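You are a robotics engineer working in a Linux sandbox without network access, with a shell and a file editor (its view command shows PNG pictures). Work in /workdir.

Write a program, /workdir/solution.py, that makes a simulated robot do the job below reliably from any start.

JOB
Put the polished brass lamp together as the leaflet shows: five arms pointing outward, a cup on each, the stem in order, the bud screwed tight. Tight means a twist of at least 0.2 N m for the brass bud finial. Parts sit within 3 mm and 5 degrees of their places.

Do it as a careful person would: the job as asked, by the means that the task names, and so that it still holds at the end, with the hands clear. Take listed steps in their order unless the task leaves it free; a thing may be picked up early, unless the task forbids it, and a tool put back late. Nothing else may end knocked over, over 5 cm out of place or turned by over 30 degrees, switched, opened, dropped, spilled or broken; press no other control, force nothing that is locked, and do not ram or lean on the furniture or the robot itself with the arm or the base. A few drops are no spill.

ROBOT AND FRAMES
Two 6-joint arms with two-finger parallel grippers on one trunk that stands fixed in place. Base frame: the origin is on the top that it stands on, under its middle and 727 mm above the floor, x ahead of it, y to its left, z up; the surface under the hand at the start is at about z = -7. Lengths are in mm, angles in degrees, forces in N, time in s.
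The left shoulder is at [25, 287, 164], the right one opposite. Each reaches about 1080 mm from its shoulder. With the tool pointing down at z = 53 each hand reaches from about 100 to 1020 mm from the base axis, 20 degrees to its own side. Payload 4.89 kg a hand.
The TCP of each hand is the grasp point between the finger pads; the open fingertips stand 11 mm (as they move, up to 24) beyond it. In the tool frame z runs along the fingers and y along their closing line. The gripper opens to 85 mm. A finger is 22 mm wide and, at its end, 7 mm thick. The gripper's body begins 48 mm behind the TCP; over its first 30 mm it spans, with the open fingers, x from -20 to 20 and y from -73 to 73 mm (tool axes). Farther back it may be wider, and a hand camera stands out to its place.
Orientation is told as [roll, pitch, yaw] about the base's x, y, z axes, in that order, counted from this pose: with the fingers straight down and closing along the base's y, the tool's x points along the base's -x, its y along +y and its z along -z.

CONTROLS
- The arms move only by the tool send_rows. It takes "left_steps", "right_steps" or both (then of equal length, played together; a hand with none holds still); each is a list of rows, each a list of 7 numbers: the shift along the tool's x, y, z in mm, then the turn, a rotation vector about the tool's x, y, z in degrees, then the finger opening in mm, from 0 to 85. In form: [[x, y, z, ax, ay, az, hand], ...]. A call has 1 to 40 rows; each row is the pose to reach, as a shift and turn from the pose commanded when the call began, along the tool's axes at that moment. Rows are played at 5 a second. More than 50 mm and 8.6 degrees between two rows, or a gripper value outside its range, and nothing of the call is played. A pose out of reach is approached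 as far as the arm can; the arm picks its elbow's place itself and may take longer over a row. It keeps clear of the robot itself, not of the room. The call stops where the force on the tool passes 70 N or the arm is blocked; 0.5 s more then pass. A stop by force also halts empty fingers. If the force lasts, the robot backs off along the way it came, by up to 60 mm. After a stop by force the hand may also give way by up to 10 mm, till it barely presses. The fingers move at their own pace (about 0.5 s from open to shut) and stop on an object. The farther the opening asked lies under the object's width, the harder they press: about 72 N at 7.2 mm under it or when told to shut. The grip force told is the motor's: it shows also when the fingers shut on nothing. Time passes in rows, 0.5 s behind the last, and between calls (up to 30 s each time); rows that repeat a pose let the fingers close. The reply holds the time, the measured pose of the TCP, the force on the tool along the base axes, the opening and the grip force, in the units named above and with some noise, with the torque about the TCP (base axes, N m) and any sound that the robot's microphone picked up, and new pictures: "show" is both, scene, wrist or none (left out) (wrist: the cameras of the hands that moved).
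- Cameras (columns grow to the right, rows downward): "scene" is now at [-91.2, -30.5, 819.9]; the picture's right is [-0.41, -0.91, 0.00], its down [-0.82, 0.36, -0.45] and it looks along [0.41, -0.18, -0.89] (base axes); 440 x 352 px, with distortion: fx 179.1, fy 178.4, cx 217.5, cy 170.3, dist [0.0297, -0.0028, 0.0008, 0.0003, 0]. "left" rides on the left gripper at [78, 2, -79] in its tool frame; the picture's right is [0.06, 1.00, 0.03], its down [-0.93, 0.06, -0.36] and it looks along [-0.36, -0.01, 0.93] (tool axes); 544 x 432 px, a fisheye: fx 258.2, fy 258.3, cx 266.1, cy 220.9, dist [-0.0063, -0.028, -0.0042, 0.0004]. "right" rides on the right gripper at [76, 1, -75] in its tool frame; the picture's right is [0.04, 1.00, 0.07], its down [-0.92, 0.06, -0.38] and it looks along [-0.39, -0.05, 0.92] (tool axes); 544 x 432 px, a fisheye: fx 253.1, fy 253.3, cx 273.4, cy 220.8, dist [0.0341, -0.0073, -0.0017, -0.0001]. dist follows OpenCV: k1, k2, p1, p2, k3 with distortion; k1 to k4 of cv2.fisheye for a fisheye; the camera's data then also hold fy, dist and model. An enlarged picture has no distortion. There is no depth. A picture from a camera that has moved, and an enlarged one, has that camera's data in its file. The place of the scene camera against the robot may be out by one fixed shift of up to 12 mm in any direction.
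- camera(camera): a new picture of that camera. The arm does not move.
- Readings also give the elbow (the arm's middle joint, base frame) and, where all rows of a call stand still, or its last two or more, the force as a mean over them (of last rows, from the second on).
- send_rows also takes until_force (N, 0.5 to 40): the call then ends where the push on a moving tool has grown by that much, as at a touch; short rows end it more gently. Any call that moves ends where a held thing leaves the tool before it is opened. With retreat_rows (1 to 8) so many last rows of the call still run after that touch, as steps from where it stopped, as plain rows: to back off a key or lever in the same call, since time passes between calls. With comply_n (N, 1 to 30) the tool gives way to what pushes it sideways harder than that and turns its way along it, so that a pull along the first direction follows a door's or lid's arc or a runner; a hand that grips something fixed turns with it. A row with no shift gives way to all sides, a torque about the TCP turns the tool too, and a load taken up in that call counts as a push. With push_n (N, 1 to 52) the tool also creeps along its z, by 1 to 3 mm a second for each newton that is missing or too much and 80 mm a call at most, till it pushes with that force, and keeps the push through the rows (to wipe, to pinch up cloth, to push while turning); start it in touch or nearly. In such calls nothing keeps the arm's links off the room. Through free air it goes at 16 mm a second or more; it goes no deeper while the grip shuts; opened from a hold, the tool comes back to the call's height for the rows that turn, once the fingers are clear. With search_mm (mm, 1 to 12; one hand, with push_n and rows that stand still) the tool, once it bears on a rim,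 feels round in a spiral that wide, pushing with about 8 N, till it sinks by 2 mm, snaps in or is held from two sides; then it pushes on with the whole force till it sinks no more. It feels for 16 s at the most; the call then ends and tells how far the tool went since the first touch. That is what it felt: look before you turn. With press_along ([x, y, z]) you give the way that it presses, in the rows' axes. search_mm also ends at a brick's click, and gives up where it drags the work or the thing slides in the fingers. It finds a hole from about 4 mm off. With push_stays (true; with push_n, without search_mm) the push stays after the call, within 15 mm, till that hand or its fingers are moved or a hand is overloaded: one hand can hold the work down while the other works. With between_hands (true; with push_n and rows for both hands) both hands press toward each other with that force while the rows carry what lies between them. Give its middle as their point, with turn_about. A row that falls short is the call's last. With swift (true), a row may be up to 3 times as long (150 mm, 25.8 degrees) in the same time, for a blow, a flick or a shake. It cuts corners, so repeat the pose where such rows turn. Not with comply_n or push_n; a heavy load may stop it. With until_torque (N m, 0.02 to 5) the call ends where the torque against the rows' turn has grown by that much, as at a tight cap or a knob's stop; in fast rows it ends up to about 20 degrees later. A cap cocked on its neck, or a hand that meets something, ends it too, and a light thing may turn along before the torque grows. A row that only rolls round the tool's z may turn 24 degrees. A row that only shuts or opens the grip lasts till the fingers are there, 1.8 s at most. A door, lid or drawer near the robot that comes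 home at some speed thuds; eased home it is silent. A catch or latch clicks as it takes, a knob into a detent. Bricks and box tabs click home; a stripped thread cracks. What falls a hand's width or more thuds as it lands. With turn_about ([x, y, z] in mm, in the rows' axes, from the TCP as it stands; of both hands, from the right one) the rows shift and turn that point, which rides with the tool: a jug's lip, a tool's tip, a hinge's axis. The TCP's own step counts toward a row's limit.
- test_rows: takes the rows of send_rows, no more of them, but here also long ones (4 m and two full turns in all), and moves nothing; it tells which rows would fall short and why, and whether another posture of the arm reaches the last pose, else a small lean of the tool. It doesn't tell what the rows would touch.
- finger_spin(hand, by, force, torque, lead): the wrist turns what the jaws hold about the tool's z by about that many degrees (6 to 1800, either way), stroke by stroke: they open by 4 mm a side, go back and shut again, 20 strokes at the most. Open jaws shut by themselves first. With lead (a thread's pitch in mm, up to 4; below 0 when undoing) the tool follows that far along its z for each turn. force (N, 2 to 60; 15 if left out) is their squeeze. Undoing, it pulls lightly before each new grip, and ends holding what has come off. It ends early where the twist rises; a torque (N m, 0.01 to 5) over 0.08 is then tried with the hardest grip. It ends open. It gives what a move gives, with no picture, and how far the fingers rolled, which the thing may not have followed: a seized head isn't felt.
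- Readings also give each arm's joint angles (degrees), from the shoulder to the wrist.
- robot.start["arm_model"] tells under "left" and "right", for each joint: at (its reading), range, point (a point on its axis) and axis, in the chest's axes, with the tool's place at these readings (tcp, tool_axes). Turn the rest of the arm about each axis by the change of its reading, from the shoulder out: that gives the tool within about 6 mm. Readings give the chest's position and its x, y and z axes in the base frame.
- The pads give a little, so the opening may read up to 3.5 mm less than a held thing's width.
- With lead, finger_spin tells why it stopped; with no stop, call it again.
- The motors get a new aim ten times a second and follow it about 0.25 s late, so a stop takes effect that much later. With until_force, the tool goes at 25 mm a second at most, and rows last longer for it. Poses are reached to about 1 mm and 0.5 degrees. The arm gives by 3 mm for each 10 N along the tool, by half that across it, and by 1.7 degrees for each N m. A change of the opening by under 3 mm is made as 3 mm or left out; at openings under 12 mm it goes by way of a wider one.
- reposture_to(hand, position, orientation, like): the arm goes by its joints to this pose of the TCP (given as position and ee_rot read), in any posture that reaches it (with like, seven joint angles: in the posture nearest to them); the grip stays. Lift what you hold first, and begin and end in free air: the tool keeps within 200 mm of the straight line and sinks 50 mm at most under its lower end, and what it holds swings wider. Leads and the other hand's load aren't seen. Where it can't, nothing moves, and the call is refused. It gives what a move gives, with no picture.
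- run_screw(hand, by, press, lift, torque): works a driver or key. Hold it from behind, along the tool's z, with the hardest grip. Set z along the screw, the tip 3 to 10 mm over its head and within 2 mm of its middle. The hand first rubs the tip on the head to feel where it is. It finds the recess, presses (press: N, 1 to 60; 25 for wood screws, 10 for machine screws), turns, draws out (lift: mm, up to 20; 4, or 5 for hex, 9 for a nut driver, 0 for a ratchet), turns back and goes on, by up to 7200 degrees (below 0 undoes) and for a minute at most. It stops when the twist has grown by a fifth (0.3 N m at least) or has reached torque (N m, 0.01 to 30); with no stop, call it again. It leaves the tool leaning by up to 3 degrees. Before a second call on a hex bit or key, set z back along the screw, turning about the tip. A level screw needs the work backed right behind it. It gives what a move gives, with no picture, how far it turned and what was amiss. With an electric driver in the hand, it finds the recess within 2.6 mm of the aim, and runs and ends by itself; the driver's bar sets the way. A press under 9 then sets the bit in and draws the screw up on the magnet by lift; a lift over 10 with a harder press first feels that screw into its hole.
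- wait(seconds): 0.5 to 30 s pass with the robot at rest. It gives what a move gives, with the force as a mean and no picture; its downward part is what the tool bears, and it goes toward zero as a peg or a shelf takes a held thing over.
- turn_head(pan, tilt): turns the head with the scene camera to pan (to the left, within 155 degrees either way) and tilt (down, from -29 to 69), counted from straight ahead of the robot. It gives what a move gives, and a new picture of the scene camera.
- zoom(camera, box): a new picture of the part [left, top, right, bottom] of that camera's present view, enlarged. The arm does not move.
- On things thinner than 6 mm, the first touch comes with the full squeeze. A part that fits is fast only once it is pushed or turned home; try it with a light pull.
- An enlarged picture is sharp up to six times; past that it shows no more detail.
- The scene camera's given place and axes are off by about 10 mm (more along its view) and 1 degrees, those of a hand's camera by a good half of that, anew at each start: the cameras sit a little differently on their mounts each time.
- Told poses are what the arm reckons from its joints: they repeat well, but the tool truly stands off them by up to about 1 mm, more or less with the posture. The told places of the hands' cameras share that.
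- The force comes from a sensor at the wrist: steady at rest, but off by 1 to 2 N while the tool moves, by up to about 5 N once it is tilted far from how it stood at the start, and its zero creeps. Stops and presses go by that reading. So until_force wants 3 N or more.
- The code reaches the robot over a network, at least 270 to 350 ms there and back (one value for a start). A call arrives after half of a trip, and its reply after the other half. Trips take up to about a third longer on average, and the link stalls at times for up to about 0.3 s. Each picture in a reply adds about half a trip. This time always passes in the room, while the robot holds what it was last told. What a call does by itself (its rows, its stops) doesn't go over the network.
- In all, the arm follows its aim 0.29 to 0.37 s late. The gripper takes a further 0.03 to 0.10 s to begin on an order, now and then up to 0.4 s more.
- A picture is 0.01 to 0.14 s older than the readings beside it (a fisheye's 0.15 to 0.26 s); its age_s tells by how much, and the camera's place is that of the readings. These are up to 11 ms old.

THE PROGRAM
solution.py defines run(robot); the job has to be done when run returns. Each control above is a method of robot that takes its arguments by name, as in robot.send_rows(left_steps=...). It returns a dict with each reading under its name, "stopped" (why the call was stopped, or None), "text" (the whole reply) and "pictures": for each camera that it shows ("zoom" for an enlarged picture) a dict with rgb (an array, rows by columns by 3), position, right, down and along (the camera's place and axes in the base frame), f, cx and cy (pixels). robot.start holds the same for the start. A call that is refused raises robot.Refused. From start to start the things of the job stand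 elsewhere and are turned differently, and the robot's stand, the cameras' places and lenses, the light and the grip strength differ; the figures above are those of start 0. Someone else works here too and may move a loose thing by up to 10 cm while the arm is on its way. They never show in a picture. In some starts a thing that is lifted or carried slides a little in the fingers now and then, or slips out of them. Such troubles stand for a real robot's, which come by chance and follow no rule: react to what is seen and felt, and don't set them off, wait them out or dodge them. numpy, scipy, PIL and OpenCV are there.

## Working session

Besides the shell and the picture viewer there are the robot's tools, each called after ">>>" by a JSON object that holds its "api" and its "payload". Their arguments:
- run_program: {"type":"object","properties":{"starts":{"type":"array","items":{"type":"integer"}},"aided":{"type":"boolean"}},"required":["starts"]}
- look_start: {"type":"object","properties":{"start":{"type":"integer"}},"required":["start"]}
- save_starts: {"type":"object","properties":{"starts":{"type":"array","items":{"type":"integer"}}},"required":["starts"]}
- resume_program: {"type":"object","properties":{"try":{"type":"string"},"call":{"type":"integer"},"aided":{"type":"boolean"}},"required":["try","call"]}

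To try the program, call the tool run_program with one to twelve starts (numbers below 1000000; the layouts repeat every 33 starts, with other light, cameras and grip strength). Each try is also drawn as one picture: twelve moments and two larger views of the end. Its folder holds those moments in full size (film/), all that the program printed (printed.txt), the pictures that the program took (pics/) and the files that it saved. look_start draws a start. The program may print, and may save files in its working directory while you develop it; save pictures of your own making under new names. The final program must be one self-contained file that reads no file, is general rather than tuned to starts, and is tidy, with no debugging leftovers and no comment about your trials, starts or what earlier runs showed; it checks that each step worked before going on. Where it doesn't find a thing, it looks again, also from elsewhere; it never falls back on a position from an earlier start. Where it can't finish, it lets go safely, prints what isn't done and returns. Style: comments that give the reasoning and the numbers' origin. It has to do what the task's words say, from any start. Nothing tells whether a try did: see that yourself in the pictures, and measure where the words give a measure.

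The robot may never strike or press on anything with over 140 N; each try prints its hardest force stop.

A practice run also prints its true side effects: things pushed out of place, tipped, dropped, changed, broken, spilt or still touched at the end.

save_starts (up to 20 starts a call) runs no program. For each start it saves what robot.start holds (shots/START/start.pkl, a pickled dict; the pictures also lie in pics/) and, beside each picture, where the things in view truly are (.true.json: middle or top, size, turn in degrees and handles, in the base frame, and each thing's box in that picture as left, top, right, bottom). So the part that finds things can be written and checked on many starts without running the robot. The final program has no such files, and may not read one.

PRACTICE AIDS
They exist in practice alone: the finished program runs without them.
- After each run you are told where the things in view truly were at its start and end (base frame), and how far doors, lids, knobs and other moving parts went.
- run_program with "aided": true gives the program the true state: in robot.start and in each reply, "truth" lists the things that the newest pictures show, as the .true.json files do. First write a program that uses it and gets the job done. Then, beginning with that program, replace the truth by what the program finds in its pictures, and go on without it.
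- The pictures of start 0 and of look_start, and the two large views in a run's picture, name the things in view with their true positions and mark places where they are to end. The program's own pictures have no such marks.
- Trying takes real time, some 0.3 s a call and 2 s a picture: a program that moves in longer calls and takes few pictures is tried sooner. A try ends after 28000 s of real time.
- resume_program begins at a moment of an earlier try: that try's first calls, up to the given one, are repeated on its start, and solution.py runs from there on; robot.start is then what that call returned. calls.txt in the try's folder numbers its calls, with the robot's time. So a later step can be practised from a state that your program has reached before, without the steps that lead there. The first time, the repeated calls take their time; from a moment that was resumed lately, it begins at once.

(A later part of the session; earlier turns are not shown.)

```bash
cd /workdir && cat src/30_body.py src/40_rig.py | cut -c1-220 | tail -n +301
```

```text
    def way_to(self, poses, opening, loads, rise, berth, part=None):
        """The cheapest Way to one of the tool poses that keeps `berth` mm from all but the ground, or None.

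        `loads` are the part in the frame of each pose. The way leads straight up, by `rise` at least;
        if it is to pick up a `part` that stands in no hole, it may lead back along the fingers instead.
        """
        q = joints_for(self.side, poses)
        crowding = np.maximum(450 - self.other.shoulder.distance(poses[:, :3, 3] - 200 * poses[:, :3, 2]), 0)
        askew = 200 * np.abs(poses[:, 2, 1]) + 3 * np.maximum(angle(poses[:, :3, 2], -UP) - 45, 0)   # level jaws are best
        costs = askew + strain(q) + 0.03 * norm((q - self.q) * LEVERS) + 0.3 * crowding + self.rig.whims(len(q))
        costs[~self.can_swing(q)] = np.inf
        order = np.argsort(costs)[:np.isfinite(costs).sum()]
        if not len(order):
            return None
        ground = self.rig.room[:2 if part and part.pegged else 1]   # the table, and the rack
        others = self.obstacles(part, *ground) + [self.other.shoulder]
        order = order[self.clearance(q[order], ground, min(opening, 52))[0] > 0.3]   # closing fingers reach farther
        lengths, best = np.r_[0:30:7.5, 30:rise + 200:15], None
        for i, slant in itertools.product(order, range(2 if part and not part.pegged else 1)):
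            if best and costs[i] + 30 * slant >= best.cost or self.clearance(q[[i]], others, opening)[0] < berth:
                continue
            out = -poses[i, :3, 2] if slant else UP
            line = joints_for(self.side, pose(np.outer(lengths, out)) @ poses[i])
            line = line[:np.argmax(np.r_[np.isnan(line[:, 0]), True])]
            room = self.leeway(line, self.obstacles() + [self.other.shoulder], opening, loads[i])
            free = np.flatnonzero((room > BERTH) & (lengths[:len(line)] >= rise))
            if not len(free):
                continue
            line = line[:free[0] + 1]
            least = self.clearance(line, others, opening)[0].min()
            if part:   # it may start in touch with a neighbour, but must not be lifted into anything
                gaps = self.clearance(line, others, opening, loads[i])[0]
                least = min(least, 3 * (gaps.min() - min(gaps[0], 0)) + 6)
            cost = costs[i] + 30 * slant + 1.5 * max(12 - least, 0) ** 2
            if least > berth and (not best or cost < best.cost):
                best = Way(cost, poses[i], lengths[free[0]] * out, line, loads[i], opening)
        return best

    # --- Moving

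    def send(self, poses, **options):
        """Plays tool poses as rows. Gives why it was stopped, or None."""
        for first in range(0, len(poses), 40):
            steps = inv(self.aim) @ np.array(poses[first:first + 40])
            rows = np.c_[steps[:, :3, 3], rotvec(steps[:, :3, :3]), np.full(len(steps), self.opening)]
            reply = self.rig.call("send_rows", **{f"{self.side}_steps": rows.round(3).tolist()}, **options)
            # What the links touch, the wrist cannot feel; only the reply's text tells of it.
            stopped = reply["stopped"] or ("leant on something" if "leant on" in reply["text"] else None)
            self.aim = self.T if stopped else self.aim @ steps[-1]
            if self.held and (self.read("finger_gap") < 3 or "left the tool" in (stopped or "")):
                lost, self.held, self.rig.lost_at = self.held, None, self.T[:3, 3]
                self.opening = lost.grip.opening
                raise Trouble(f"the {lost.shape.name} slipped out of the fingers")
            if stopped:
                return stopped
        return None

    def follow(self, poses):
        """Plays poses that are expected to touch nothing, and checks the arrival."""
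        way = np.array([self.aim, *poses])
        stopped = self.send([*poses, poses[-1]])   # the arm lags by about a row
        if stopped:
            if self.way_out is None:
                self.way_out = way[max(norm((way - self.T)[:, :3, 3]).argmin() - 1, 0)]
            raise Trouble(f"the {self.side} arm {stopped}")
        # Rows count from the commanded pose, which is not told. The tool sticks up to 0.5 mm off
        # it, so a reading corrects the reckoning only in part, unless the two are far apart.
        off = inv(self.aim) @ self.T
        off = np.r_[off[:3, 3], rotvec(off[:3, :3])]
        self.aim = self.T if norm(off) > 1.5 else nudge(self.aim, 0.25 * off)
        if norm(off) > 15:
            raise Trouble(f"the {self.side} arm fell short")

    def straight(self, goal, step, start=None):
        """Poses on the straight way to a goal, at most `step` mm apart."""
        start = self.aim if start is None else start
        way = inv(start) @ goal
        shift, turn = way[:3, 3], rotvec(way[:3, :3])
        share = np.linspace(0, 1, 2 + int(max(norm(shift) / step, norm(turn) / ROW_TURN)))[1:, None]
        return list(start @ pose(share * shift, rot(share * turn)))

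    def move(self, goal, step=30):
        self.follow(self.straight(goal, step))

    def feel(self, poses, force):
        """Plays poses on a straight line until the tool meets so many newtons. Gives the mm left to go."""
        goal, along = poses[-1], unit(poses[-1][:3, 3] - self.aim[:3, 3])
        stopped = self.send(poses, until_force=force)
        short = (goal - self.T)[:3, 3] @ along
        if "as much as was asked" in (stopped or ""):   # the commanded pose then stays on the line
            self.aim = pose(-short * along) @ goal
        elif not stopped and short > 2 + GIVE * force:
            self.aim = self.T
            raise Trouble(f"the {self.side} arm fell short")
        return short

    def withdraw(self):
        """Feels its way back into free air, unless it is there."""
        goal, self.way_out = self.way_out, None
        if goal is not None and norm(way := (goal - self.aim)[:3, 3]) > 5:
            if norm(way[:2]) < 8:   # straight up, off any guide
                way[:2] = 0
            if self.feel(self.straight(pose(way) @ self.aim, 5), 15) > 8:
                raise Trouble(f"the {self.side} hand caught on something")

    def grip(self, opening):
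        self.opening = float(opening)
        self.send([self.aim])
        return float(self.read("finger_gap"))

    def route(self, goal):
        """Corners of a free way in joint space: trees grown from both ends, then cut short."""
        start, obstacles, random = self.q, self.obstacles() + [self.other.body()], self.rig.random
        ends = np.array([start, goal])
        cramped = self.leeway(ends, obstacles, self.opening, self.held)

        def free_part(a, b):
            q = np.linspace(a, b, 2 + int(norm((b - a) * LEVERS) / BERTH))[1:]
            # Close to an end that is cramped itself, it is enough to gain room.
            needed = np.minimum((cramped - 3 + 0.1 * cdist(q * LEVERS, ends * LEVERS)).min(1), BERTH)
            free = self.leeway(q, obstacles, self.opening, self.held) >= needed
            free &= self.is_posture(q) | (norm((q - start) * LEVERS) < 60)
            return q[:np.argmin(np.r_[free, False])], free.all()

        def grow(tree, target):
            branch = min(tree, key=lambda b: norm((b[-1] - target) * LEVERS))
            q, reached = free_part(branch[-1], target)
            if reached or len(q) > 4:
                tree.append(branch + [target if reached else q[-3]])
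            return reached

        trees = [[start]], [[goal]]
        for attempt in range(400):
            one, two = trees[attempt % 2], trees[1 - attempt % 2]
            if attempt:
                spread = min(60 + 6 * attempt, 500)   # try small detours first, upward ones above all
                detour = (random.normal(size=6) - (0, 0.7, 0.7, 0.8, 0, 0)) * spread / LEVERS
                grow(one, np.clip(start + random.random() * (goal - start) + detour, JOINT_LOW, JOINT_HIGH))
            if grow(two, one[-1][-1]):
                break
        else:
            raise NoWay(f"no free way for the {self.side} arm")
        corners = trees[0][-1] + trees[1][-1][-2::-1]
        for _ in range(2 * (len(corners) > 2)):   # once from either end
            rest = [q for a, b in zip(corners, corners[1:]) for q in np.linspace(a, b, 4)[1:]]
            corners = corners[:1]
            while rest:
                far = next((i for i in range(len(rest) - 1, 0, -1) if free_part(corners[-1], rest[i])[1]), 0)
                corners, rest = corners + [rest[far]], rest[far + 1:]
            corners.reverse()
        return corners

    def travel(self, goal):
        """Goes to joint angles by a free way."""
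        if norm((goal - self.q) * LEVERS) < 3:
            return
        corners, self.way_out = self.route(goal), None
        for a, b in zip(corners, corners[1:]):   # a call for each leg, as the arm would cut the corners
            fine = link_frames(self.side, np.linspace(a, b, 1000))[-1]
            steps = inv(fine[:-1]) @ fine[1:]
            rows = np.cumsum(np.maximum(norm(steps[:, :3, 3]) / ROW_SHIFT, norm(rotvec(steps[:, :3, :3])) / ROW_TURN))
            marks = np.linspace(0, rows[-1], 2 + int(rows[-1]))[1:-1]
            self.follow([*fine[np.searchsorted(rows, marks)], fine[-1]])

    def park(self, shape, gap):
        """Moves this arm well away from a shape, unless it is `gap` mm clear of it already."""
        def room(q):
            return self.clearance(q, [Thing(shape, margin=150)], self.opening, self.held)[0] + 140

        if room(self.q[None])[0] > gap:
            return
        # Either the tool points down from a more or less folded arm, or the arm just shifts aside.
        folds = (0, 95), (-15, 112), (-30, 125), (-45, 110), (-45, 140), (-60, 125), (-20, 60)
        parks = np.vstack([[(pan, lift, elbow, lift + elbow, 90, 0) for pan in range(-150, 151, 15) for lift, elbow in folds],
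                           self.q + self.rig.random.normal(size=(150, 6)) * (20, 20, 20, 15, 10, 20)])
        obstacles = self.obstacles() + [self.other.body()]
        parks = parks[self.is_posture(parks) & self.can_swing(parks)]
        parks = parks[np.minimum(self.leeway(parks, obstacles, self.opening, self.held), room(parks)) > BERTH]
        costs = 0.15 * norm((parks - self.q) * LEVERS) + strain(parks) - room(parks) + self.rig.whims(len(parks))
        for q in parks[np.argsort(costs)[:12:4]]:
            with contextlib.suppress(NoWay):
                return self.travel(q)
        raise NoWay(f"the {self.side} arm cannot make room")

    def go(self, q):
        """Has the other arm make room for a row of joint angles, and goes to the last of them."""
        work = [q[0], q[len(q) // 2], q[-1]]
        try:
            self.other.park(self.body(np.array([*np.linspace(self.q, q[-1], 6)[1:-1], *work])).shape, 35)
        except NoWay:   # then this arm has to go round it
            self.other.park(self.body(np.array(work)).shape, 35)
        self.travel(q[-1])

    # --- Looking

    def gripper(self, with_camera=True):
        """The hand as it hides things."""
        gap = float(self.read("finger_gap"))
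        pads = [Block((-11.5, y, fingertip(gap) - 38), (11.5, y + 8, fingertip(gap) + 0.5))
                for y in (gap / 2, -gap / 2 - 8)]
        rows = np.vstack([finger_balls(gap), LINKS[-1][(LINKS[-1][:, 0] == 0) | with_camera]])
        return Thing(Shape("gripper", pads + [Balls(rows)]), self.T)

    def vantage(self, point, eyes, costs, but, beside):
        """The cheapest (cost, joint angles) that put the camera at one of `eyes`, facing a point."""
        costs = costs + np.zeros(len(eyes))
        probes = point + np.vstack([np.zeros(3), 15 * np.eye(3)[:2], -15 * np.eye(3)[:2]])
        walls = [t for t in self.obstacles(*but) if t is not self.rig.room[0]] + [PEDESTALS[self.side]]
        obstacles = self.obstacles() + [self.other.shoulder]
        if beside:
            walls += [self.other.gripper(), self.other.body(count=4)]
            obstacles.append(Thing(self.other.body().shape, margin=50))   # which leaves that arm room to work
        costs += [600 * np.any([t.hides(eye, probes) for t in walls if t.distance(point) > 0], 0).mean() for eye in eyes]
        # The point is kept 10 degrees over the picture's middle, away from the fingers.
        rolls = pose(axes=rot(np.outer(np.arange(0, 360, 30), UP)) @ rot(-10 * EX)) @ inv(self.camera @ self.mount)
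        q = joints_for(self.side, np.concatenate([pose(eye, axes_along(point - eye)) @ rolls for eye in eyes]))
        costs = np.repeat(costs, len(rolls)) + 0.25 * norm((q - self.q) * LEVERS) + strain(q)
        costs[~self.can_swing(q)] = np.inf
        order = np.argsort(costs)[:np.isfinite(costs).sum()]
        for some in (order[i:i + 30] for i in range(0, len(order), 30)):
            for i in some[self.leeway(q[some], obstacles, self.opening, self.held) > BERTH]:
                if not self.body(q[i], 4).hides(eyes[i // len(rolls)], point[None])[0]:
                    return costs[i], q[i]
        return np.inf, None

    def look(self, point=None, radius=None, but=()):
        """The camera's whole view, or an enlarged one of a ball round a point."""
        if point is None:
            picture = self.rig.call("camera", camera=self.side)["pictures"][self.side]
        else:
            whole = View(self.lens)
            whole.T = self.T @ self.camera @ self.mount
            picture = self.rig.zoom(self.side, whole, point, radius)
        blockers = [Thing(t.shape, t.T) for t in self.rig.things + self.rig.room[1:3] if t not in but]
        for hand in self.rig.hands:
            blockers += [hand.gripper(hand is not self), hand.body(count=4), PEDESTALS[hand.side]]
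            if hand.held and hand.held not in but:
                blockers.append(Thing(hand.held.shape, hand.T @ hand.held.T, 1))
        return View(picture, self.mount, blockers + [TRUNK])
```

```bash
cd /workdir && cat src/50_find.py
```

```text
# ----------------------------------------------------------------------------
# Finding the mat, the foot and the loose parts.
# ----------------------------------------------------------------------------

MAT_MIDDLE, BRAID = (MAT.low + MAT.high) * (0.5, 0.5, 0), 6   # a light braid, 6 mm wide, hems the dark mat


def find_mat(views, guess, reach, turns, cell, slack):
    """The bench frame that lays the mat's outline best on the braid, and how much braid was seen.

    It looks `reach` mm round the guess; the views may disagree by `slack` mm.
    """
    sides = np.round(((MAT.high - MAT.low)[:2] - BRAID) / cell).astype(int)
    spare, beside = round(reach / cell), round(7 / cell) + 1
    ground = grid(*((np.arange(-spare, n + spare + 1) - n / 2) * cell for n in sides))
    frames = [guess @ pose(MAT_MIDDLE, rot(turn * UP)) for turn in turns]
    scores = np.zeros((len(views), len(turns), 2 * spare + 1, 2 * spare + 1), np.float32)
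    for view, maps in zip(views, scores):
        green = np.log(view.rgb[..., 1].astype(np.float32) + 16)
        for frame, score in zip(frames, maps):
            uv = view.project(apply(frame, ground))
            light, red = sample(green, uv), sample(view.channels[..., 1], uv) * view.within(uv)
            for axis, inward in itertools.product((0, 1), (1, -1)):
                # The braid is much lighter than the red mat on one side, and no darker than the table.
                inner, outer = (light - np.roll(light, -way * beside, axis) for way in (inward, -inward))
                braid = np.clip(np.minimum(inner, outer + 0.08) / 0.25, 0, 1) \
                    * np.clip(np.roll(red, -inward * beside, axis) / 0.15 - 1.3, 0, 1)
                run = np.cumsum(np.moveaxis(braid, axis, 0), 1)
                run = run[:2 * spare + 1] if inward > 0 else run[sides[axis]:]
                score += np.moveaxis(run[:, sides[1 - axis]:] - run[:, :2 * spare + 1], 0, axis) / (2 * sides.sum())
    window = np.array([1, round(slack / cell), round(slack / cell)])
    agreed = sum(ndimage.maximum_filter(s, 2 * window + 1) + 0.1 * s for s in scores)
    k, *shift = np.unravel_index(agreed.argmax(), agreed.shape)
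    return frames[k] @ pose(np.r_[np.subtract(shift, spare) * cell, 0] - MAT_MIDDLE), agreed.max() / 1.1


TWO_ENDED = (BALL, COLUMN, COLLAR)   # these are the same either way up


def attitudes(shape, sight):
    """The ways that a loose part may lie, about 15 degrees apart. `sight` points to the camera."""
    if shape is BRANCH:   # on either side, where its plate's rim tips it by 3 degrees, or leaning on something
        return [rot(turn * UP) @ rot(tip * EY) @ rot(side * roll * EX) for turn in range(0, 360, 10)
                for tip in (-3, -21, 15) for roll in (90, 62, 118) for side in (1, -1)]
    return [axes_along(sight) @ rot(roll * UP) @ rot(aspect * EY)
            for aspect in range(0, 91 if shape in TWO_ENDED else 181, 15)
            for roll in np.linspace(0, 360, max(round(24 * np.sin(np.radians(aspect))), 1), endpoint=False)]


def height_over_ground(bench, points):
    p = into(bench, points)
    on_mat = np.all((p[..., :2] > MAT.low[:2]) & (p[..., :2] < MAT.high[:2]), -1)
    return p[..., 2] - np.where(on_mat, 0, TABLE.high[2])


def settled(bench, shape, T, eye):
    """The pose slid along the line of sight until the part rests on the mat or the table."""
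    sight = eye - apply(T, shape.centre)
    for _ in range(2):
        T = pose(-sight / sight[2] * height_over_ground(bench, apply(T, shape.skin)).min()) @ T
    return T


def fit_lying(bench, shape, T, views, reaches=(3, 2, 1.5, 1, 0.7, 0.7), lean=10):
    """Refines the pose of a part that rests on the bench."""
    for reach in reaches:
        T, support = fit(shape, settled(bench, shape, T, views[0].eye), views, [reach], (3, 3, 0.1, lean, lean, lean))
    return T, support


def proof(support):
    """How strongly edge points speak for a fit. Those of a wrong shape find about half the full support."""
    return support.sum() - 0.5 * len(support)


def share(support):
    """The mean support, marked down where only a few points are in view."""
    return support.sum() / (len(support) + 5)


def recognise(rig, view, place, radius, kinds, but=()):
    """The part that lies within `radius` of a place, as a Thing, or None if none is plain to see."""
    fits = []
    for shape in kinds:
        coarse = view.shrunk(place, 24 / min(shape.radius, 35))   # so that 15 degrees make a few pixels
        shifts = disc(radius, 1.5 / coarse.scale(place))
        poses = pose(place, np.array(attitudes(shape, view.eye - place))) @ pose(-shape.centre)
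        guesses = [(T, 10) for score, T in sweep(coarse, shape, poses, shifts)[:5] if score > 0.3]
        if shape is not BRANCH:
            guesses += [(T, 0) for _, T in sweep(coarse, shape, [pose(place - shape.centre)], shifts)]
        for T, lean in guesses:
            T, support = fit_lying(rig.bench, shape, T, [view], lean=lean)
            if all(t.distance(apply(T, shape.centre)) > 6 for t in rig.things if t not in but):
                fits.append((proof(support) + 3 * (not lean), lean, Thing(shape, T)))
    if not fits:
        return None
    _, lean, best = max(fits, key=lambda f: f[0])
    best.T, support = fit_lying(rig.bench, best.shape, best.T, [view], (2, 1, 0.7, 0.7), lean)
    rival = max([0] + [p for p, _, t in fits if t.shape is not best.shape and norm(t.centre - best.centre) < 20])
    in_view = view.part_in_view(best.shape, best.T)
    note("recognise", view, place=place, best=(best.shape.name, best.T), share=share(support), proof=proof(support), rival=rival, in_view=in_view)
    return best if share(support) > 0.64 and proof(support) > max(1.3 * rival, 20) and in_view > 0.65 else None


def glints(rig, view, spot):
    """Yields the places in a whole view that look like brass and are not explained, the plainest first."""
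    cell, along = 2, np.arange(-330, 330, 2)
    plan = grid(along, along, -3) + into(rig.bench, spot) * (1, 1, 0)
    ground = apply(rig.bench, plan)
    rough = ground[1::3, 1::3]
    clear = good_sight(view, rough.reshape(-1, 3), 1.15).reshape(rough.shape[:2])
    off_braid = np.abs(box_distance(plan[..., :2], MAT.low[:2], MAT.high[:2]) + 1) > 10
    flat = sample(view.channels, view.project(ground))
    gx, gy = (cv2.Sobel(flat, cv2.CV_32F, *d, scale=1 / 8) for d in ((1, 0), (0, 1)))
    known, tried = list(rig.things), np.zeros(ground.shape[:2], bool)
    for _ in range(10):
        for thing in set(rig.things) - set(known):
            clear &= ~thing.hides(view.eye, rough.reshape(-1, 3)).reshape(clear.shape)
        known = list(rig.things)
        mask = np.kron(ndimage.minimum_filter(clear, 5), np.ones((3, 3), np.float32))
        # A straight edge has slopes in one direction only; a part has them in all.
        xx, xy, yy = (cv2.GaussianBlur((a * b).sum(-1) * mask * off_braid, (0, 0), 12 / cell)
                      for a, b in ((gx, gx), (gx, gy), (gy, gy)))
        busy = np.sqrt(np.maximum((xx + yy) / 2 - np.hypot((xx - yy) / 2, xy), 0))
        # Brass has far more green than blue, unlike the mat, the braid and the robot.
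        yellow = ndimage.maximum_filter(cv2.blur(flat[..., 2] * mask, (3, 3)), 15)
        score = busy * np.clip(4 * yellow - 1.2, 0, 1) * mask * ~tried
        peak = np.unravel_index(score.argmax(), score.shape)
        if score[peak] < 0.025:
            return
        tried |= norm(ground - ground[peak]) < 30
        sight = view.eye - ground[peak]
        note("glint", None, score=score[peak], busy=busy[peak], yellow=yellow[peak])
        yield ground[peak] + sight / sight[2] * (14 - height_over_ground(rig.bench, ground[peak]))


def good_sight(view, points, stretch=1.0):
    """Which points are in view, near enough and from high enough to make out a part."""
    sight = view.eye - points
    good = (norm(sight) < 480 * stretch) & (angle(sight, UP) < 46 * stretch)
    good[good] = view.sees(points[good], 12)
    return good


STEM = (BELL, BALL, COLUMN, BOWL, COLLAR)
KIT = collections.Counter([*STEM, BUD] + 5 * [BRANCH, CUP])


def missing_parts(rig):
    return KIT - collections.Counter(t.shape for t in rig.things + [h.held for h in rig.hands if h.held])


def survey(rig, looks=16):
    """Looks over the bench until all parts of the kit are known; first near the place where one went missing."""
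    near, rig.lost_at = rig.lost_at, None
    cells = grid(np.arange(-390, 391, 20), np.arange(-1000, 531, 20), 8)
    far = MAT.distance(cells) if near is None else norm((cells - into(rig.bench, near))[..., :2])
    chance, cells = np.exp(-far / 80), apply(rig.bench, cells)
    for thing in rig.room[1:] + rig.things + [TRUNK, *PEDESTALS.values()]:
        chance *= np.minimum(thing.distance(cells), thing.distance(cells + 40 * UP)) > 5
    for _ in range(looks):
        missing = missing_parts(rig)
        if not missing:
            return
        spot = cells.reshape(-1, 3)[np.argmax(ndimage.gaussian_filter(chance, 4) * chance ** 0.3)]
        eyes = around(spot, [300, 380], [58, 72])
        hand = rig.face(spot, eyes, rig.random.uniform(0, 60, len(eyes)))
        chance[norm(cells - spot) < (30 if hand else 100)] *= 0.1
        if not hand:
            continue
        whole = hand.look()
        note("whole", whole, spot=spot)
        seen = ndimage.binary_erosion(good_sight(whole, cells.reshape(-1, 3)).reshape(chance.shape))
        left = np.where(seen, 0.01, 1)
        for place in glints(rig, whole, spot):
            kinds = [shape for shape in KIT if shape is not BRANCH or shape in missing]
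            if whole.sees(place[None]).all() and (part := recognise(rig, hand.look(place, 70), place, 32, kinds)):
                rig.things.append(part)
            else:   # worth a look from elsewhere
                left[norm(cells - place) < 40] = 0.5
        chance *= left


def fit_foot(view, guesses, radius, doubt=(10, 10, 10, 0.5, 0.5, 0)):
    """Finds the foot within `radius` of any of the guessed poses; gives its pose and share of support."""
    best = sweep(view.shrunk(guesses[0][:3, 3], 0.6), PLAIN_FOOT, guesses, disc(radius, 2.5))
    T, support = fit(PLAIN_FOOT, best[0][1] if best else guesses[0], [view], (5, 4, 3, 2, 1.5, 1, 1), doubt)
    return pose(T[:3, 3], guesses[0][:3, :3]), share(support)


def turned_to_sockets(T, views):
    """The foot's pose turned about the rod so that its sockets lie on the seen ones."""
    def support(turned):
        return sum(edge_equations(view, SOCKETS, turned, 1.0)[3].sum() for view in views)

    return max((T @ pose(axes=rot(turn * UP)) for turn in range(-36, 36, 2)), key=support)


def spot_foot(rig):
    """Looks for the foot, wherever on the mat it stands. Gives its pose, the hand and its whole view."""
    guesses = pose(apply(rig.bench, grid(np.arange(-200, 201, 40), np.arange(-640, 181, 40)).reshape(-1, 3)))
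    for offset in (0, 0, -200, 200):
        spot = apply(rig.bench, MAT_MIDDLE + offset * EY)
        eyes = around(spot, [450, 500], [66, 74])
        hand = rig.face(spot, eyes, rig.random.uniform(0, 60, len(eyes)))
        if hand:
            whole = hand.look()
            T = fit_foot(whole, guesses, 30)[0]
            T, seen = fit_foot(hand.look(apply(T, 60 * UP), 110), [T], 20)
            note("spot", whole, T=T, share=seen)
            if seen > 0.5:
                return T, hand, whole
    raise Trouble("the foot was not found")


def calibrate(hand, foot):
    """Measures the foot's place and the camera's true place on the hand together, from four sides.

    Once the foot's place is known, it is kept, and two sides will do for the other hand.
    """
    hub, views, places, known = apply(foot.T, 80 * UP), [], [], not foot.margin
    home = heading(hand.shoulder.T[:3, 3] - hub)
    for elevation, turn in ((45, -70), (65, 0), (32, 30), (55, 100), (50, -30), (60, 60), (70, 180), (40, -120)):
        eyes = around(hub, [260, 340, 420], [elevation], home + turn + np.array([-20, 0, 20]))
        if len(views) < 4 and hand.rig.face(hub, eyes, 3 * norm(eyes - hub), [foot], [hand]):
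            view = hand.look(hub, 80, [foot])
            T, seen = fit_foot(view, [foot.T], 35)
            note("foot", view, T=T, share=seen)
            if seen > 0.5:
                views.append(view)
                places.append(T[:3, 3] - (view.eye - view.told[:3, 3]))
    if len(views) < 3 - known:
        raise Trouble("the foot could not be seen from enough sides")
    # First the shifts alone: the foot stands where it was seen, plus the camera's shift.
    doubt = np.array(3 * [0.5 if known else 50] + [1e-3, 1e-3, 5] + [10, 10, 10, 1, 1, 1])
    shifts = solve(np.vstack([np.c_[np.eye(3), -v.told[:3, :3]] for v in views]), np.ravel(places - foot.T[:3, 3]),
                   np.ones(3 * len(views)), 1 / np.r_[doubt[:3], doubt[6:9]] ** 2)
    T, mount = pose(shifts[:3]) @ foot.T, pose(shifts[3:])
    for reach in (4, 3, 2, 1.5, 1.2, 1, 0.7, 0.7):
        for view in views:
            view.T = view.told @ mount
        if reach == 1:
            T = turned_to_sockets(T, views)
        own, lens, offsets, support = map(np.concatenate, zip(*(edge_equations(v, FOOT, T, reach) for v in views)))
        gone = np.r_[(T - foot.T)[:3, 3] @ T[:3, :3], 0, 0, 0, mount[:3, 3], rotvec(mount[:3, :3])]
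        step = solve(np.c_[own, lens], offsets, support / reach ** 2, 1 / doubt ** 2, -gone)
        T, mount = nudge(T, step[:6], FOOT.centre), nudge(mount, step[6:])
    note("calibrated", None, side=hand.side, T=T, mount=mount, share=share(support))
    if share(support) < 0.6:
        raise Trouble("the views of the foot disagree")
    hand.mount, foot.T, foot.margin = mount, T, 0


def find_branches(rig):
    """Finds the branches that stand in the rack's five holes, whichever way they point.

    They tell the rack's place better than the mat does, so the bench is moved to suit them.
    """
    middle, offsets = apply(rig.bench, (0, 0, 40)), []
    holes = [rig.bench @ pose((x, -40, 34.5)) for x in range(-112, 113, 56)]
    for _ in range(4):
        eyes = around(middle, [300], [55, 65])
        hand = holes and rig.face(middle, eyes, rig.random.uniform(0, 100, len(eyes)))
        for hole in list(holes) if hand else []:
            view = hand.look(hole[:3, 3], 95)
            poses = [hole @ pose(axes=rot(turn * UP) @ rot(3 * EY)) for turn in range(0, 360, 90)]
            for _, T in sweep(view.shrunk(middle, 1.0), BRANCH, poses, disc(10, 1))[:1]:
                T, support = fit(BRANCH, T, [view], (3, 2, 1.5, 1, 0.7, 0.7), (3, 3, 0.05, 2, 2, 3))
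                note("branch", view, T=T, off=into(hole, T[:3, 3]), share=share(support))
                if share(support) > 0.42:
                    rig.things.append(Thing(BRANCH, T))
                    rig.holes.append(pose(apply(T, -PEG / 2 * UP) + PEG / 2 * UP, axes_along(UP, T[:3, 0])))
                    offsets.append((T - hole)[:3, 3] * (1, 1, 0))
                    holes = [h for h in holes if h is not hole]
    if offsets:
        rig.set_bench(pose(np.median(offsets, 0)) @ rig.bench)


def get_bearings(rig):
    """Finds the bench and the foot, and calibrates both hand cameras. Gives the foot."""
    views = [View(picture) for picture in rig.reading["pictures"].values()]
    bench, braid = find_mat(views, pose((350, 350, 4)), 560, np.arange(-48, 40, 2), 5, 15)
    rig.set_bench(bench, 25)
    for hand in rig.hands:   # up over the rod, wherever that is
        if hand.T[2, 3] < ROD_TOP + 70:
            hand.move(pose((ROD_TOP + 75 - hand.T[2, 3]) * UP) @ hand.T)
    T, hand, whole = spot_foot(rig)
    foot = Thing(FOOT, T, 20)
    rig.things, rig.headroom = [foot], HEADROOM
    calibrate(hand, foot)
    whole.T, bench[2, 3] = whole.told @ hand.mount, foot.T[2, 3]
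    bench, braid = find_mat([whole], bench, 45, np.arange(-3, 3.1, 0.25), 1.5, 0)
    note("bench", None, T=bench, braid=braid)
    rig.set_bench(bench)
    try:
        calibrate(hand.other, foot)
    except Trouble:
        rig.workers = [hand]
    return foot
```

```bash
cd /workdir && cat src/60_work.py
```

```text
# ----------------------------------------------------------------------------
# Handling the parts.
# ----------------------------------------------------------------------------


class Grip(collections.namedtuple("Grip", "point width inset slack", defaults=[3])):
    """Where a part is held: a `point` where it is `width` (give or take `slack`) wide, `inset` from the fingertips."""

    @property
    def opening(self):
        return min(self.width + 11, 85)


GRIPS = {BRANCH: Grip((4.4, 0, 14.5), 12, 8.5), BELL: Grip((0, 0, 8.5), 40, 5.5), BALL: Grip((0, 0, 14), 38, 8),
         COLUMN: Grip((0, 0, 48), 30, 8.5), BOWL: Grip((0, 0, 26), 20, 9), COLLAR: Grip((0, 0, 10), 32, 7),
         BUD: Grip((0, 0, 35), 30, 8), CUP: Grip((0, 0, 22), 40, 8.5), FOOT: Grip((0, 0, 235), 8, 18)}
BY_THE_PLATE = Grip(PIN - 2.1 * UP, 17.6, 5.5)   # a fallen branch lies on the face that it is otherwise held by
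UPTURNED_CUP = Grip((0, 0, 16.5), 40, 5.5)       # its rim is on the ground

# A pitch leans the hand off the part's axis, with the camera high if positive. These are
# the ones that keep the palm off the rod and the fingers off the parts below, the best first.
TO_FIT = {BRANCH: (-24, -30, -17, -40, 42, 50, -50), BELL: (-38, -44, 58), BALL: (-38, -44, 58),
          COLUMN: (0, -20, 20, -40, 45, -50), BOWL: (0, -15, 15), COLLAR: (0, -15, 15, -30, 30), BUD: (0,),
          CUP: (0, -15, 15, -30, 30, -45, 45)}
TO_STAND = (0, -15, 15, -30, 30, -45, 45, -55, 55, 65, 75)              # for standing a part on the bench
TO_LAY = (90, -90, 70, -70, 110, -110, 50, -50, 135, -135, 125, -125)   # for laying it on its side

FINE = (3, 2, 1.5, 1, 1, 0.7, 0.7)   # mm; how far each round of a fit looks for edges
REACH_TIME = 7.5                     # s from the last look at a part until the fingers are shut on it

# Where to try next if a part stands flat on a rim. Chamfers catch from about 1.2 mm off.
PECKS = [radius * rot(turn * UP) @ EX for radius in (1.8, 3.4) for turn in (0, 180, 60, 240, 120, 300)]

Plan = collections.namedtuple("Plan", "cost hand part pitch take")


def grasps(grip, T, pitch, turns=np.arange(0, 360, 15)):
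    """Tool poses that hold a part with this pitch, from the given sides."""
    axes = T[:3, :3] @ rot(np.outer(turns, UP)) @ rot(pitch * EY) @ DOWN
    # Leaning pads take the part near their lower corner, which keeps that corner off the ground.
    across = np.clip(-2 * axes[:, 2, 0], -1, 1) * (11 - grip.inset)
    return pose(apply(T, grip.point), axes) @ pose(-np.outer(across, EX) - (fingertip(grip.width) - grip.inset) * UP)


def way_to_take(hand, part, pitch, berth, opening=None):
    """The best Way to pick a part up with this pitch, or None. With no pitch, it is pinched anyhow round its middle."""
    shape, grip, ends = part.shape, GRIPS[part.shape], [part.T]
    if shape in TWO_ENDED:
        ends.append(nudge(part.T, np.r_[0, 0, 0, 180 * EX], shape.centre))
    elif shape is CUP and angle(part.axis, UP) > 150:
        grip = UPTURNED_CUP
    elif shape is BRANCH and not part.pegged:
        grip = BY_THE_PLATE
    if pitch is None:
        grip = Grip(shape.centre, 2 * shape.radius, 6, 2 * shape.radius - 12)
        pairs = [(tool, part.T) for lean in (0, -20, 20, -40, 40)
                 for tool in grasps(grip, pose(part.centre - shape.centre), lean)]
    elif part.pegged:
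        pairs = [(tool, part.T) for tool in grasps(grip, part.T, pitch, [180 * (pitch < 0)])]
    else:   # the sides are counted from the highest one
        pairs = [(tool, T) for T in ends for tool in grasps(grip, T, pitch, heading(T[2]) + np.arange(0, 360, 15))]
    loads = [Thing(shape, inv(tool) @ T, grip=grip) for tool, T in pairs]
    return hand.way_to(np.array(pairs)[:, 0], opening or grip.opening, loads, 40, berth, part)


def way_to_put(hand, load, goal, rise):
    """The best Way to bring a load to a pose, turned anyhow about its axis unless it is a branch, or None."""
    turns = [0] if load.shape is BRANCH else np.arange(0, 360, 10)
    poses = goal @ pose(axes=rot(np.outer(turns, UP))) @ inv(load.T)
    return hand.way_to(poses, load.grip.opening - 2, [load] * len(poses), rise, 0.3)


def plan_move(rig, parts, goal, rise, pitches, berth):
    """The best Plan for a hand to pick up one of the parts so that it can bring it to the goal, or None."""
    plans = []
    for rank, pitch in enumerate(pitches):
        for hand in rig.workers:
            takes = [(take, part) for part in parts if (take := way_to_take(hand, part, pitch, berth))]
            if takes:
                take, part = min(takes, key=lambda pair: pair[0].cost)
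                with rig.without(part):
                    if put := way_to_put(hand, take.load, goal, rise):
                        plans.append(Plan(take.cost + put.cost + 10 * rank, hand, part, pitch, take))
        if any(plan.cost < 250 + 100 * rank for plan in plans):   # good enough
            break
    return min(plans, key=lambda plan: plan.cost, default=None)


def look_again(hand, part):
    """Measures a loose part anew, from elsewhere if need be. Gives how far it has moved; forgets it if it is gone."""
    rig, shape, before = hand.rig, part.shape, part.centre
    for attempt in range(3):
        if attempt:
            eyes = around(before, [240], [50, 65])
            hand = rig.face(before, eyes, rig.random.uniform(0, 150, len(eyes)), [part])
            if not hand:
                break
        view = hand.look(before, shape.radius + 25, [part])
        raised = height_over_ground(rig.bench, apply(part.T, shape.skin)).min() > 10   # in the rack or on the lamp
        if raised:
            T, support = fit(shape, part.T, [view], FINE, (2, 2, 0.03, 2, 2, 2))
        else:
            T, support = fit_lying(rig.bench, shape, part.T, [view], lean=5 * (1 < angle(part.axis, UP) < 179))
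        note("again", view, best=(shape.name, T), moved=apply(T, shape.centre) - part.centre, share=share(support), in_view=view.part_in_view(shape, T))
        if share(support) > (0.45 if shape is BRANCH else 0.62):
            part.T = T
            return part.centre - before
        if not raised and (near := recognise(rig, hand.look(before, shape.radius + 55, [part]), before, 45, [shape], [part])):
            part.T = near.T
            return part.centre - before
        if view.part_in_view(shape, part.T) > 0.7 and attempt:
            break
    rig.lose(part)
    raise Trouble(f"the {shape.name} is no longer where it was seen")


def close_on(hand, part, tool, load):
    """Feels its way down to a tool pose and shuts the fingers on the part, which is the `load` in that frame."""
    name, opening = part.shape.name, hand.opening
    if hand.feel(hand.straight(tool, 5), 7) > 3:
        raise Trouble(f"the fingers met something over the {name}")
    load = Thing(part.shape, inv(hand.T) @ tool @ load.T, grip=load.grip)
    gap = hand.grip(0)
    note("gripped", None, gap=gap, F=hand.read("ft_force"), off=(inv(tool) @ hand.T)[:3, 3])
    if abs(gap - load.grip.width) > load.grip.slack:
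        hand.grip(opening)
        raise Trouble(f"the fingers shut to {gap:.0f} mm, which is not the {name}'s width")
    hand.rig.things.remove(part)
    hand.held = load


def pick(plan):
    """Picks a part up and lifts it clear."""
    _, hand, part, pitch, take = plan
    note("pick", None, side=hand.side, part=part.shape.name, T=take.T, out=take.out, cost=plan.cost, pitch=pitch)
    rig, grasp, hand.opening = hand.rig, inv(part.T) @ take.T, take.opening
    hand.go(take.q)
    moved, tool = look_again(hand, part), part.T @ grasp
    if norm(moved) > 4 or angle(tool[:3, :3].T, take.T[:3, :3].T).max() > 6:
        # A round part on its side may creep on for minutes. It is then met farther on, with the jaws wide.
        since = rig.reading["time"]
        speed = 1 / (rig.call("wait", seconds=2)["time"] - since) * look_again(hand, part) * (1, 1, 0)
        note("speed", None, v=speed)
        rolling = norm(speed) > 0.6
        part.T = pose(rolling * REACH_TIME * speed) @ part.T
        take = rolling and way_to_take(hand, part, pitch, 1, 85) or way_to_take(hand, part, pitch, 1)
        if not take:
            raise Trouble(f"the {part.shape.name} lies otherwise than was thought")
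        tool, hand.opening = take.T, take.opening
    hand.go(take.q)   # the look may have taken it away
    hand.way_out = pose(take.out) @ tool
    hand.move(hand.way_out)
    close_on(hand, part, tool, take.load)
    hand.withdraw()


def side_on(branch):
    """Places to see a branch from the side, and what each one costs for being off square."""
    eyes = around(branch.centre, [300, 420, 540], [15, 32],
                  heading(branch.T[:, 0]) + np.add.outer((90, -90), (-44, -22, 0, 22, 44)).ravel())
    return eyes, 400 * (1 - np.abs(unit(eyes - branch.centre) @ branch.T[:3, 1])) + 0.5 * norm(eyes - branch.centre)


def measure_held(hand):
    """Measures how the part sits in the fingers. Gives how far that is from what was thought, in mm."""
    rig, held, tool = hand.rig, hand.held, hand.T
    shape, axes, thought = held.shape, tool[:3, :3], Thing(held.shape, tool @ held.T)
    centre, pinch = thought.centre, apply(thought.T, held.grip.point)
    # The pads leave it free only to slide along them and to swing about the closing line.
    swung = pose(pinch, rot(np.outer(np.arange(-90, 91, 3), axes[:, 1]))) @ pose(-pinch) @ thought.T

    def search(view, slides, doubt):
        guesses = [thought.T] + [T for _, T in sweep(view.shrunk(centre, 1.2), shape, swung, slides)[:3]]
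        fits = [fit(shape, T, [view], FINE[1:], doubt, axes) for T in guesses]
        return max(fits, key=lambda f: share(f[1]) + 0.08 * (f is fits[0]))   # a change has to be plain

    view, slides = hand.look(centre, shape.radius + 15, [held]), disc(20, 1) @ axes.T[[0, 2, 1]]
    if held.grip is not GRIPS[BRANCH]:
        T, support = search(view, slides, (1, 0.5, 1, 1, 3, 1))
    elif hand.other in rig.workers and rig.face(centre, *side_on(thought), hands=[hand.other], beside=True):
        # The hand's own camera sees a branch end on, so the other one measures it. The two
        # arms' reckonings differ by up to 1.5 mm: only what goes beyond that is a slide.
        side_view = hand.other.look(centre, shape.radius + 25, [held])
        T, support = search(side_view, slides, (2, 0.5, 2, 0.5, 3, 0.5))
        slid = apply(T, held.grip.point) - pinch
        note("side", side_view, best=(shape.name, T), moved=slid, turn=rotvec(T[:3, :3] @ thought.T[:3, :3].T) @ axes, share=share(support), n=len(support))
        T = pose(-min(norm(slid), 1.5) * unit(slid)) @ T if share(support) > 0.4 else thought.T
        T, support = fit(shape, T, [view], FINE[3:], (0.2, 0.5, 0.2, 0.5, 0.2, 0.5), axes)
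    else:   # end on, only a slide straight down can be told from a swing
        swung = swung[26:35]
        T, support = search(view, np.outer(np.arange(-12, 3), UP), (0.4, 0.5, 0.4, 0.5, 1, 0.5))
    note("held", view, best=(shape.name, T), moved=(apply(T, shape.centre) - centre) @ axes, turn=rotvec(T[:3, :3] @ thought.T[:3, :3].T) @ axes, share=share(support), gap=hand.read("finger_gap"))
    before, held.T = apply(held.T, shape.skin), inv(tool) @ T
    return norm(apply(held.T, shape.skin) - before).max()


def bring(hand, goal, rise):
    """Carries the held part to over a goal, and measures it there. Gives the Way down."""
    for _ in range(3):
        put = way_to_put(hand, hand.held, goal, rise)
        if not put:
            raise NoWay(f"the {hand.held.shape.name} cannot be put there as it is held")
        hand.go(put.q)
        if measure_held(hand) < 2.5:
            hand.way_out = hand.aim
            return put
    raise Trouble(f"the {hand.held.shape.name} keeps sliding in the fingers")


def tool_for(hand, goal):
    """The tool pose, near the present one, that has the held part at the goal."""
    now = hand.aim @ hand.held.T
    if hand.held.shape is not BRANCH:
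        goal = pose(goal[:3, 3], axes_along(goal[:3, 2], now[:3, 0]))
    return goal @ inv(hand.held.T)


def lower_onto(hand, seat, entry, rests=True):
    """Lowers the held part to its seat; its guide (socket, rod or pin) begins `entry` mm higher.

    Where it meets the rim, it is lifted and tried a little aside: sliding it about on the rim
    would drag the lamp, which moves at about 5 N. If it `rests` on the seat, that has to be felt.
    """
    home, up, pecks = tool_for(hand, seat), seat[:3, 2], itertools.cycle(PECKS @ seat[:3, :3].T)
    name, end, offset, entered = hand.held.shape.name, -3.5 * rests, np.zeros(3), None

    def over(height):
        return pose(offset + height * up) @ home

    height = entry + 4
    hand.move(over(height), 20)
    free = hand.read("ft_force")
    for _ in range(len(PECKS) + 1):
        if height > entry - 4:
            height = hand.feel(hand.straight(over(max(entry - 7, end)), 1.5), 6) + max(entry - 7, end)
        if height < entry - 4:   # on the guide, where a firmer push overcomes any binding
            entered = offset if entered is None else entered
            height = hand.feel(hand.straight(over(end), 4), 16) + end
        push = (hand.read("ft_force") - free) * (1, 1, 0)
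        note("peck", None, height=height, entry=entry, offset=offset, F=hand.read("ft_force") - free, at=(hand.T - over(height))[:2, 3])
        if rests and height < end + 0.6:
            raise Trouble(f"the {name} missed its seat")
        if height < 2:
            return hand.move(over(height))   # takes the push off
        if norm(push) > 0.8:   # a chamfer or the guide's flank shows the way
            offset = offset + 0.6 * unit(push)
        else:   # flat on the rim, or on the narrow step where the rod's thread ends
            offset = next(pecks) if entered is None else entered + 0.8 * unit(next(pecks))
        hand.move(pose((height + 2.5 - (hand.aim - home)[:3, 3] @ up) * up) @ hand.aim)
        height += 2.5
        hand.move(over(height))
    raise Trouble(f"the {name} does not go down to its seat")


def let_go(hand, put, T):
    """Opens the fingers and leaves the part, which is expected to come to rest at the pose T. Gives the part."""
    part, hand.held = Thing(hand.held.shape, T), None
    hand.rig.things.append(part)
    hand.grip(put.opening)
    return part


def set_down(hand, goal):
    """Puts the held part on the bench, or a branch into the rack."""
    put = bring(hand, goal, 45)
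    tool = tool_for(hand, goal)
    hand.move(pose(put.out) @ tool)
    if Thing(hand.held.shape, goal).pegged:
        lower_onto(hand, goal, PEG)
    elif hand.feel(hand.straight(pose(-1.5 * UP) @ tool, 4), 5) > 3 + hand.held.grip.slack:
        raise Trouble(f"the {hand.held.shape.name} met something over the bench")
    let_go(hand, put, goal)
    hand.withdraw()


def free_spots(rig, shape, axes=None):
    """Poses with room all round for a part, upright or else lying like `axes`: the roomiest and handiest first."""
    if shape is BRANCH and axes is None:
        return [hole for hole in rig.holes if all(t.distance(apply(hole, 10 * UP)) > 10 for t in rig.things)]
    plan = grid(np.arange(-110, 251, 20), np.arange(-760, 301, 20)).reshape(-1, 3)
    plan = plan[np.abs(box_distance(plan[:, :2], MAT.low[:2], MAT.high[:2])) >= 40]
    spots = apply(rig.bench, plan)
    spots[:, 2] -= height_over_ground(rig.bench, spots)
    room = np.min([t.distance(spots + z * UP) - 50 * (t.shape is FOOT)   # the branches will stand out over it
                   for t in rig.room[1:] + rig.things + [TRUNK] for z in (15, 100)], 0)
    stretch = np.abs([norm(spots - hand.shoulder.T[:3, 3]) - 560 for hand in rig.workers])
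    costs = 3 * np.maximum(110 - room, 0) + 0.3 * stretch.mean(0) + rig.whims(len(spots))
    costs[room < max(55, shape.radius + 15)] = np.inf
    ways, poses = [np.eye(3)] if axes is None else rot(np.outer(np.arange(0, 360, 60), UP)) @ axes, []
    for _ in range(8):
        if np.isfinite(costs).any():
            spot = spots[costs.argmin()]
            costs[norm(spots - spot) < 90] = np.inf
            poses += [pose(spot - np.r_[way[:2] @ shape.centre, (shape.skin @ way[2]).min()], way) for way in ways]
    return poses


def shift(rig, part, berth, axes=None, wanted=lambda moved: True):
    """Moves a part to a free spot where it is `wanted`, upright or lying. Tells whether there was a way to."""
    pitches = [pitch for pitch in (TO_STAND if axes is None else TO_LAY)
               if any(way_to_take(hand, part, pitch, berth) for hand in rig.workers)]
    with rig.without(part):
        spots = free_spots(rig, part.shape, axes) if pitches else []
    for spot in spots:
        plan = plan_move(rig, [part], spot, 45, pitches, berth)
        with rig.without(part):
            good = plan and wanted(Thing(part.shape, spot))
        if good:
            pick(plan)
            set_down(plan.hand, spot)
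            return True
    return False


def lay_elsewhere(rig, part, berth):
    """Lays a part that isn't upright on its side on a free spot, from where it can be stood up."""
    tilt = angle(part.axis, UP)
    if tilt < 30 or tilt > 150 and part.shape in TWO_ENDED:
        return False
    return shift(rig, part, berth, part.T[:3, :3] if tilt < 130 else rot(90 * EX),
                 lambda moved: any(way_to_take(hand, moved, pitch, BERTH) for hand in rig.workers for pitch in (45, -45)))


def put_aside(hand):
    """Frees a hand: sets what it holds down upright, or else as it hangs."""
    for axes in (None, (hand.T @ hand.held.T)[:3, :3]):
        for spot in free_spots(hand.rig, hand.held.shape, axes):
            if way_to_put(hand, hand.held, spot, 45):
                return set_down(hand, spot)
    raise NoWay(f"there is no place to put the {hand.held.shape.name} down")


def lift_out(rig, part):
    """Gets a small part out of a corner where no proper grip reaches it. Tells whether there was a way to."""
    for hand in rig.workers if part.shape.radius < 37 else []:
        if take := way_to_take(hand, part, None, 1):
            pick(Plan(take.cost, hand, part, None, take))
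            put_aside(hand)
            return True
    return False


def move_away(rig, part, wanted=lambda moved: True):
    """Moves a part to a free spot, in the best way that there is. Tells whether there is one."""
    return any(shift(rig, part, berth, None, wanted) or lay_elsewhere(rig, part, berth)
               for berth in (3, 1)) or lift_out(rig, part)


def fetch(lamp, shape, goal, rise):
    """Gets a part of this shape into a hand, held so that it can go to the goal. Gives that hand.

    A part that cannot be taken so where it lies is first moved to a free spot;
    if it cannot be taken at all, its neighbours are.
    """
    rig = lamp.rig

    def direct(*parts, berth=3):
        return plan_move(rig, parts, goal, rise, TO_FIT[shape], berth)

    for berth in (3, 3, 3, 1, 1, 1):
        # Those nearest to the lamp come first, as it grows over them.
        parts = sorted(lamp.loose(shape), key=lambda part: norm((part.T - lamp.foot.T)[:2, 3]))
        if not parts:
            raise Trouble(f"no loose {shape.name} can be found")
        for some in [[part] for part in parts] if shape is BRANCH else [parts]:
            if plan := direct(*some, berth=berth):
                pick(plan)
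                return plan.hand
        if not any(move_away(rig, part, direct) for part in parts):
            neighbours = sorted(lamp.loose(*STEM, BUD, CUP), key=lambda t: t.distance(parts[0].centre))
            any(move_away(rig, t) for t in neighbours if t not in parts and t.distance(parts[0].centre) < 90)
    if not parts[0].pegged:   # it may have been seen wrongly, or have rolled on
        rig.lose(parts[0])
    raise Trouble(f"the {shape.name} cannot be got at")
```

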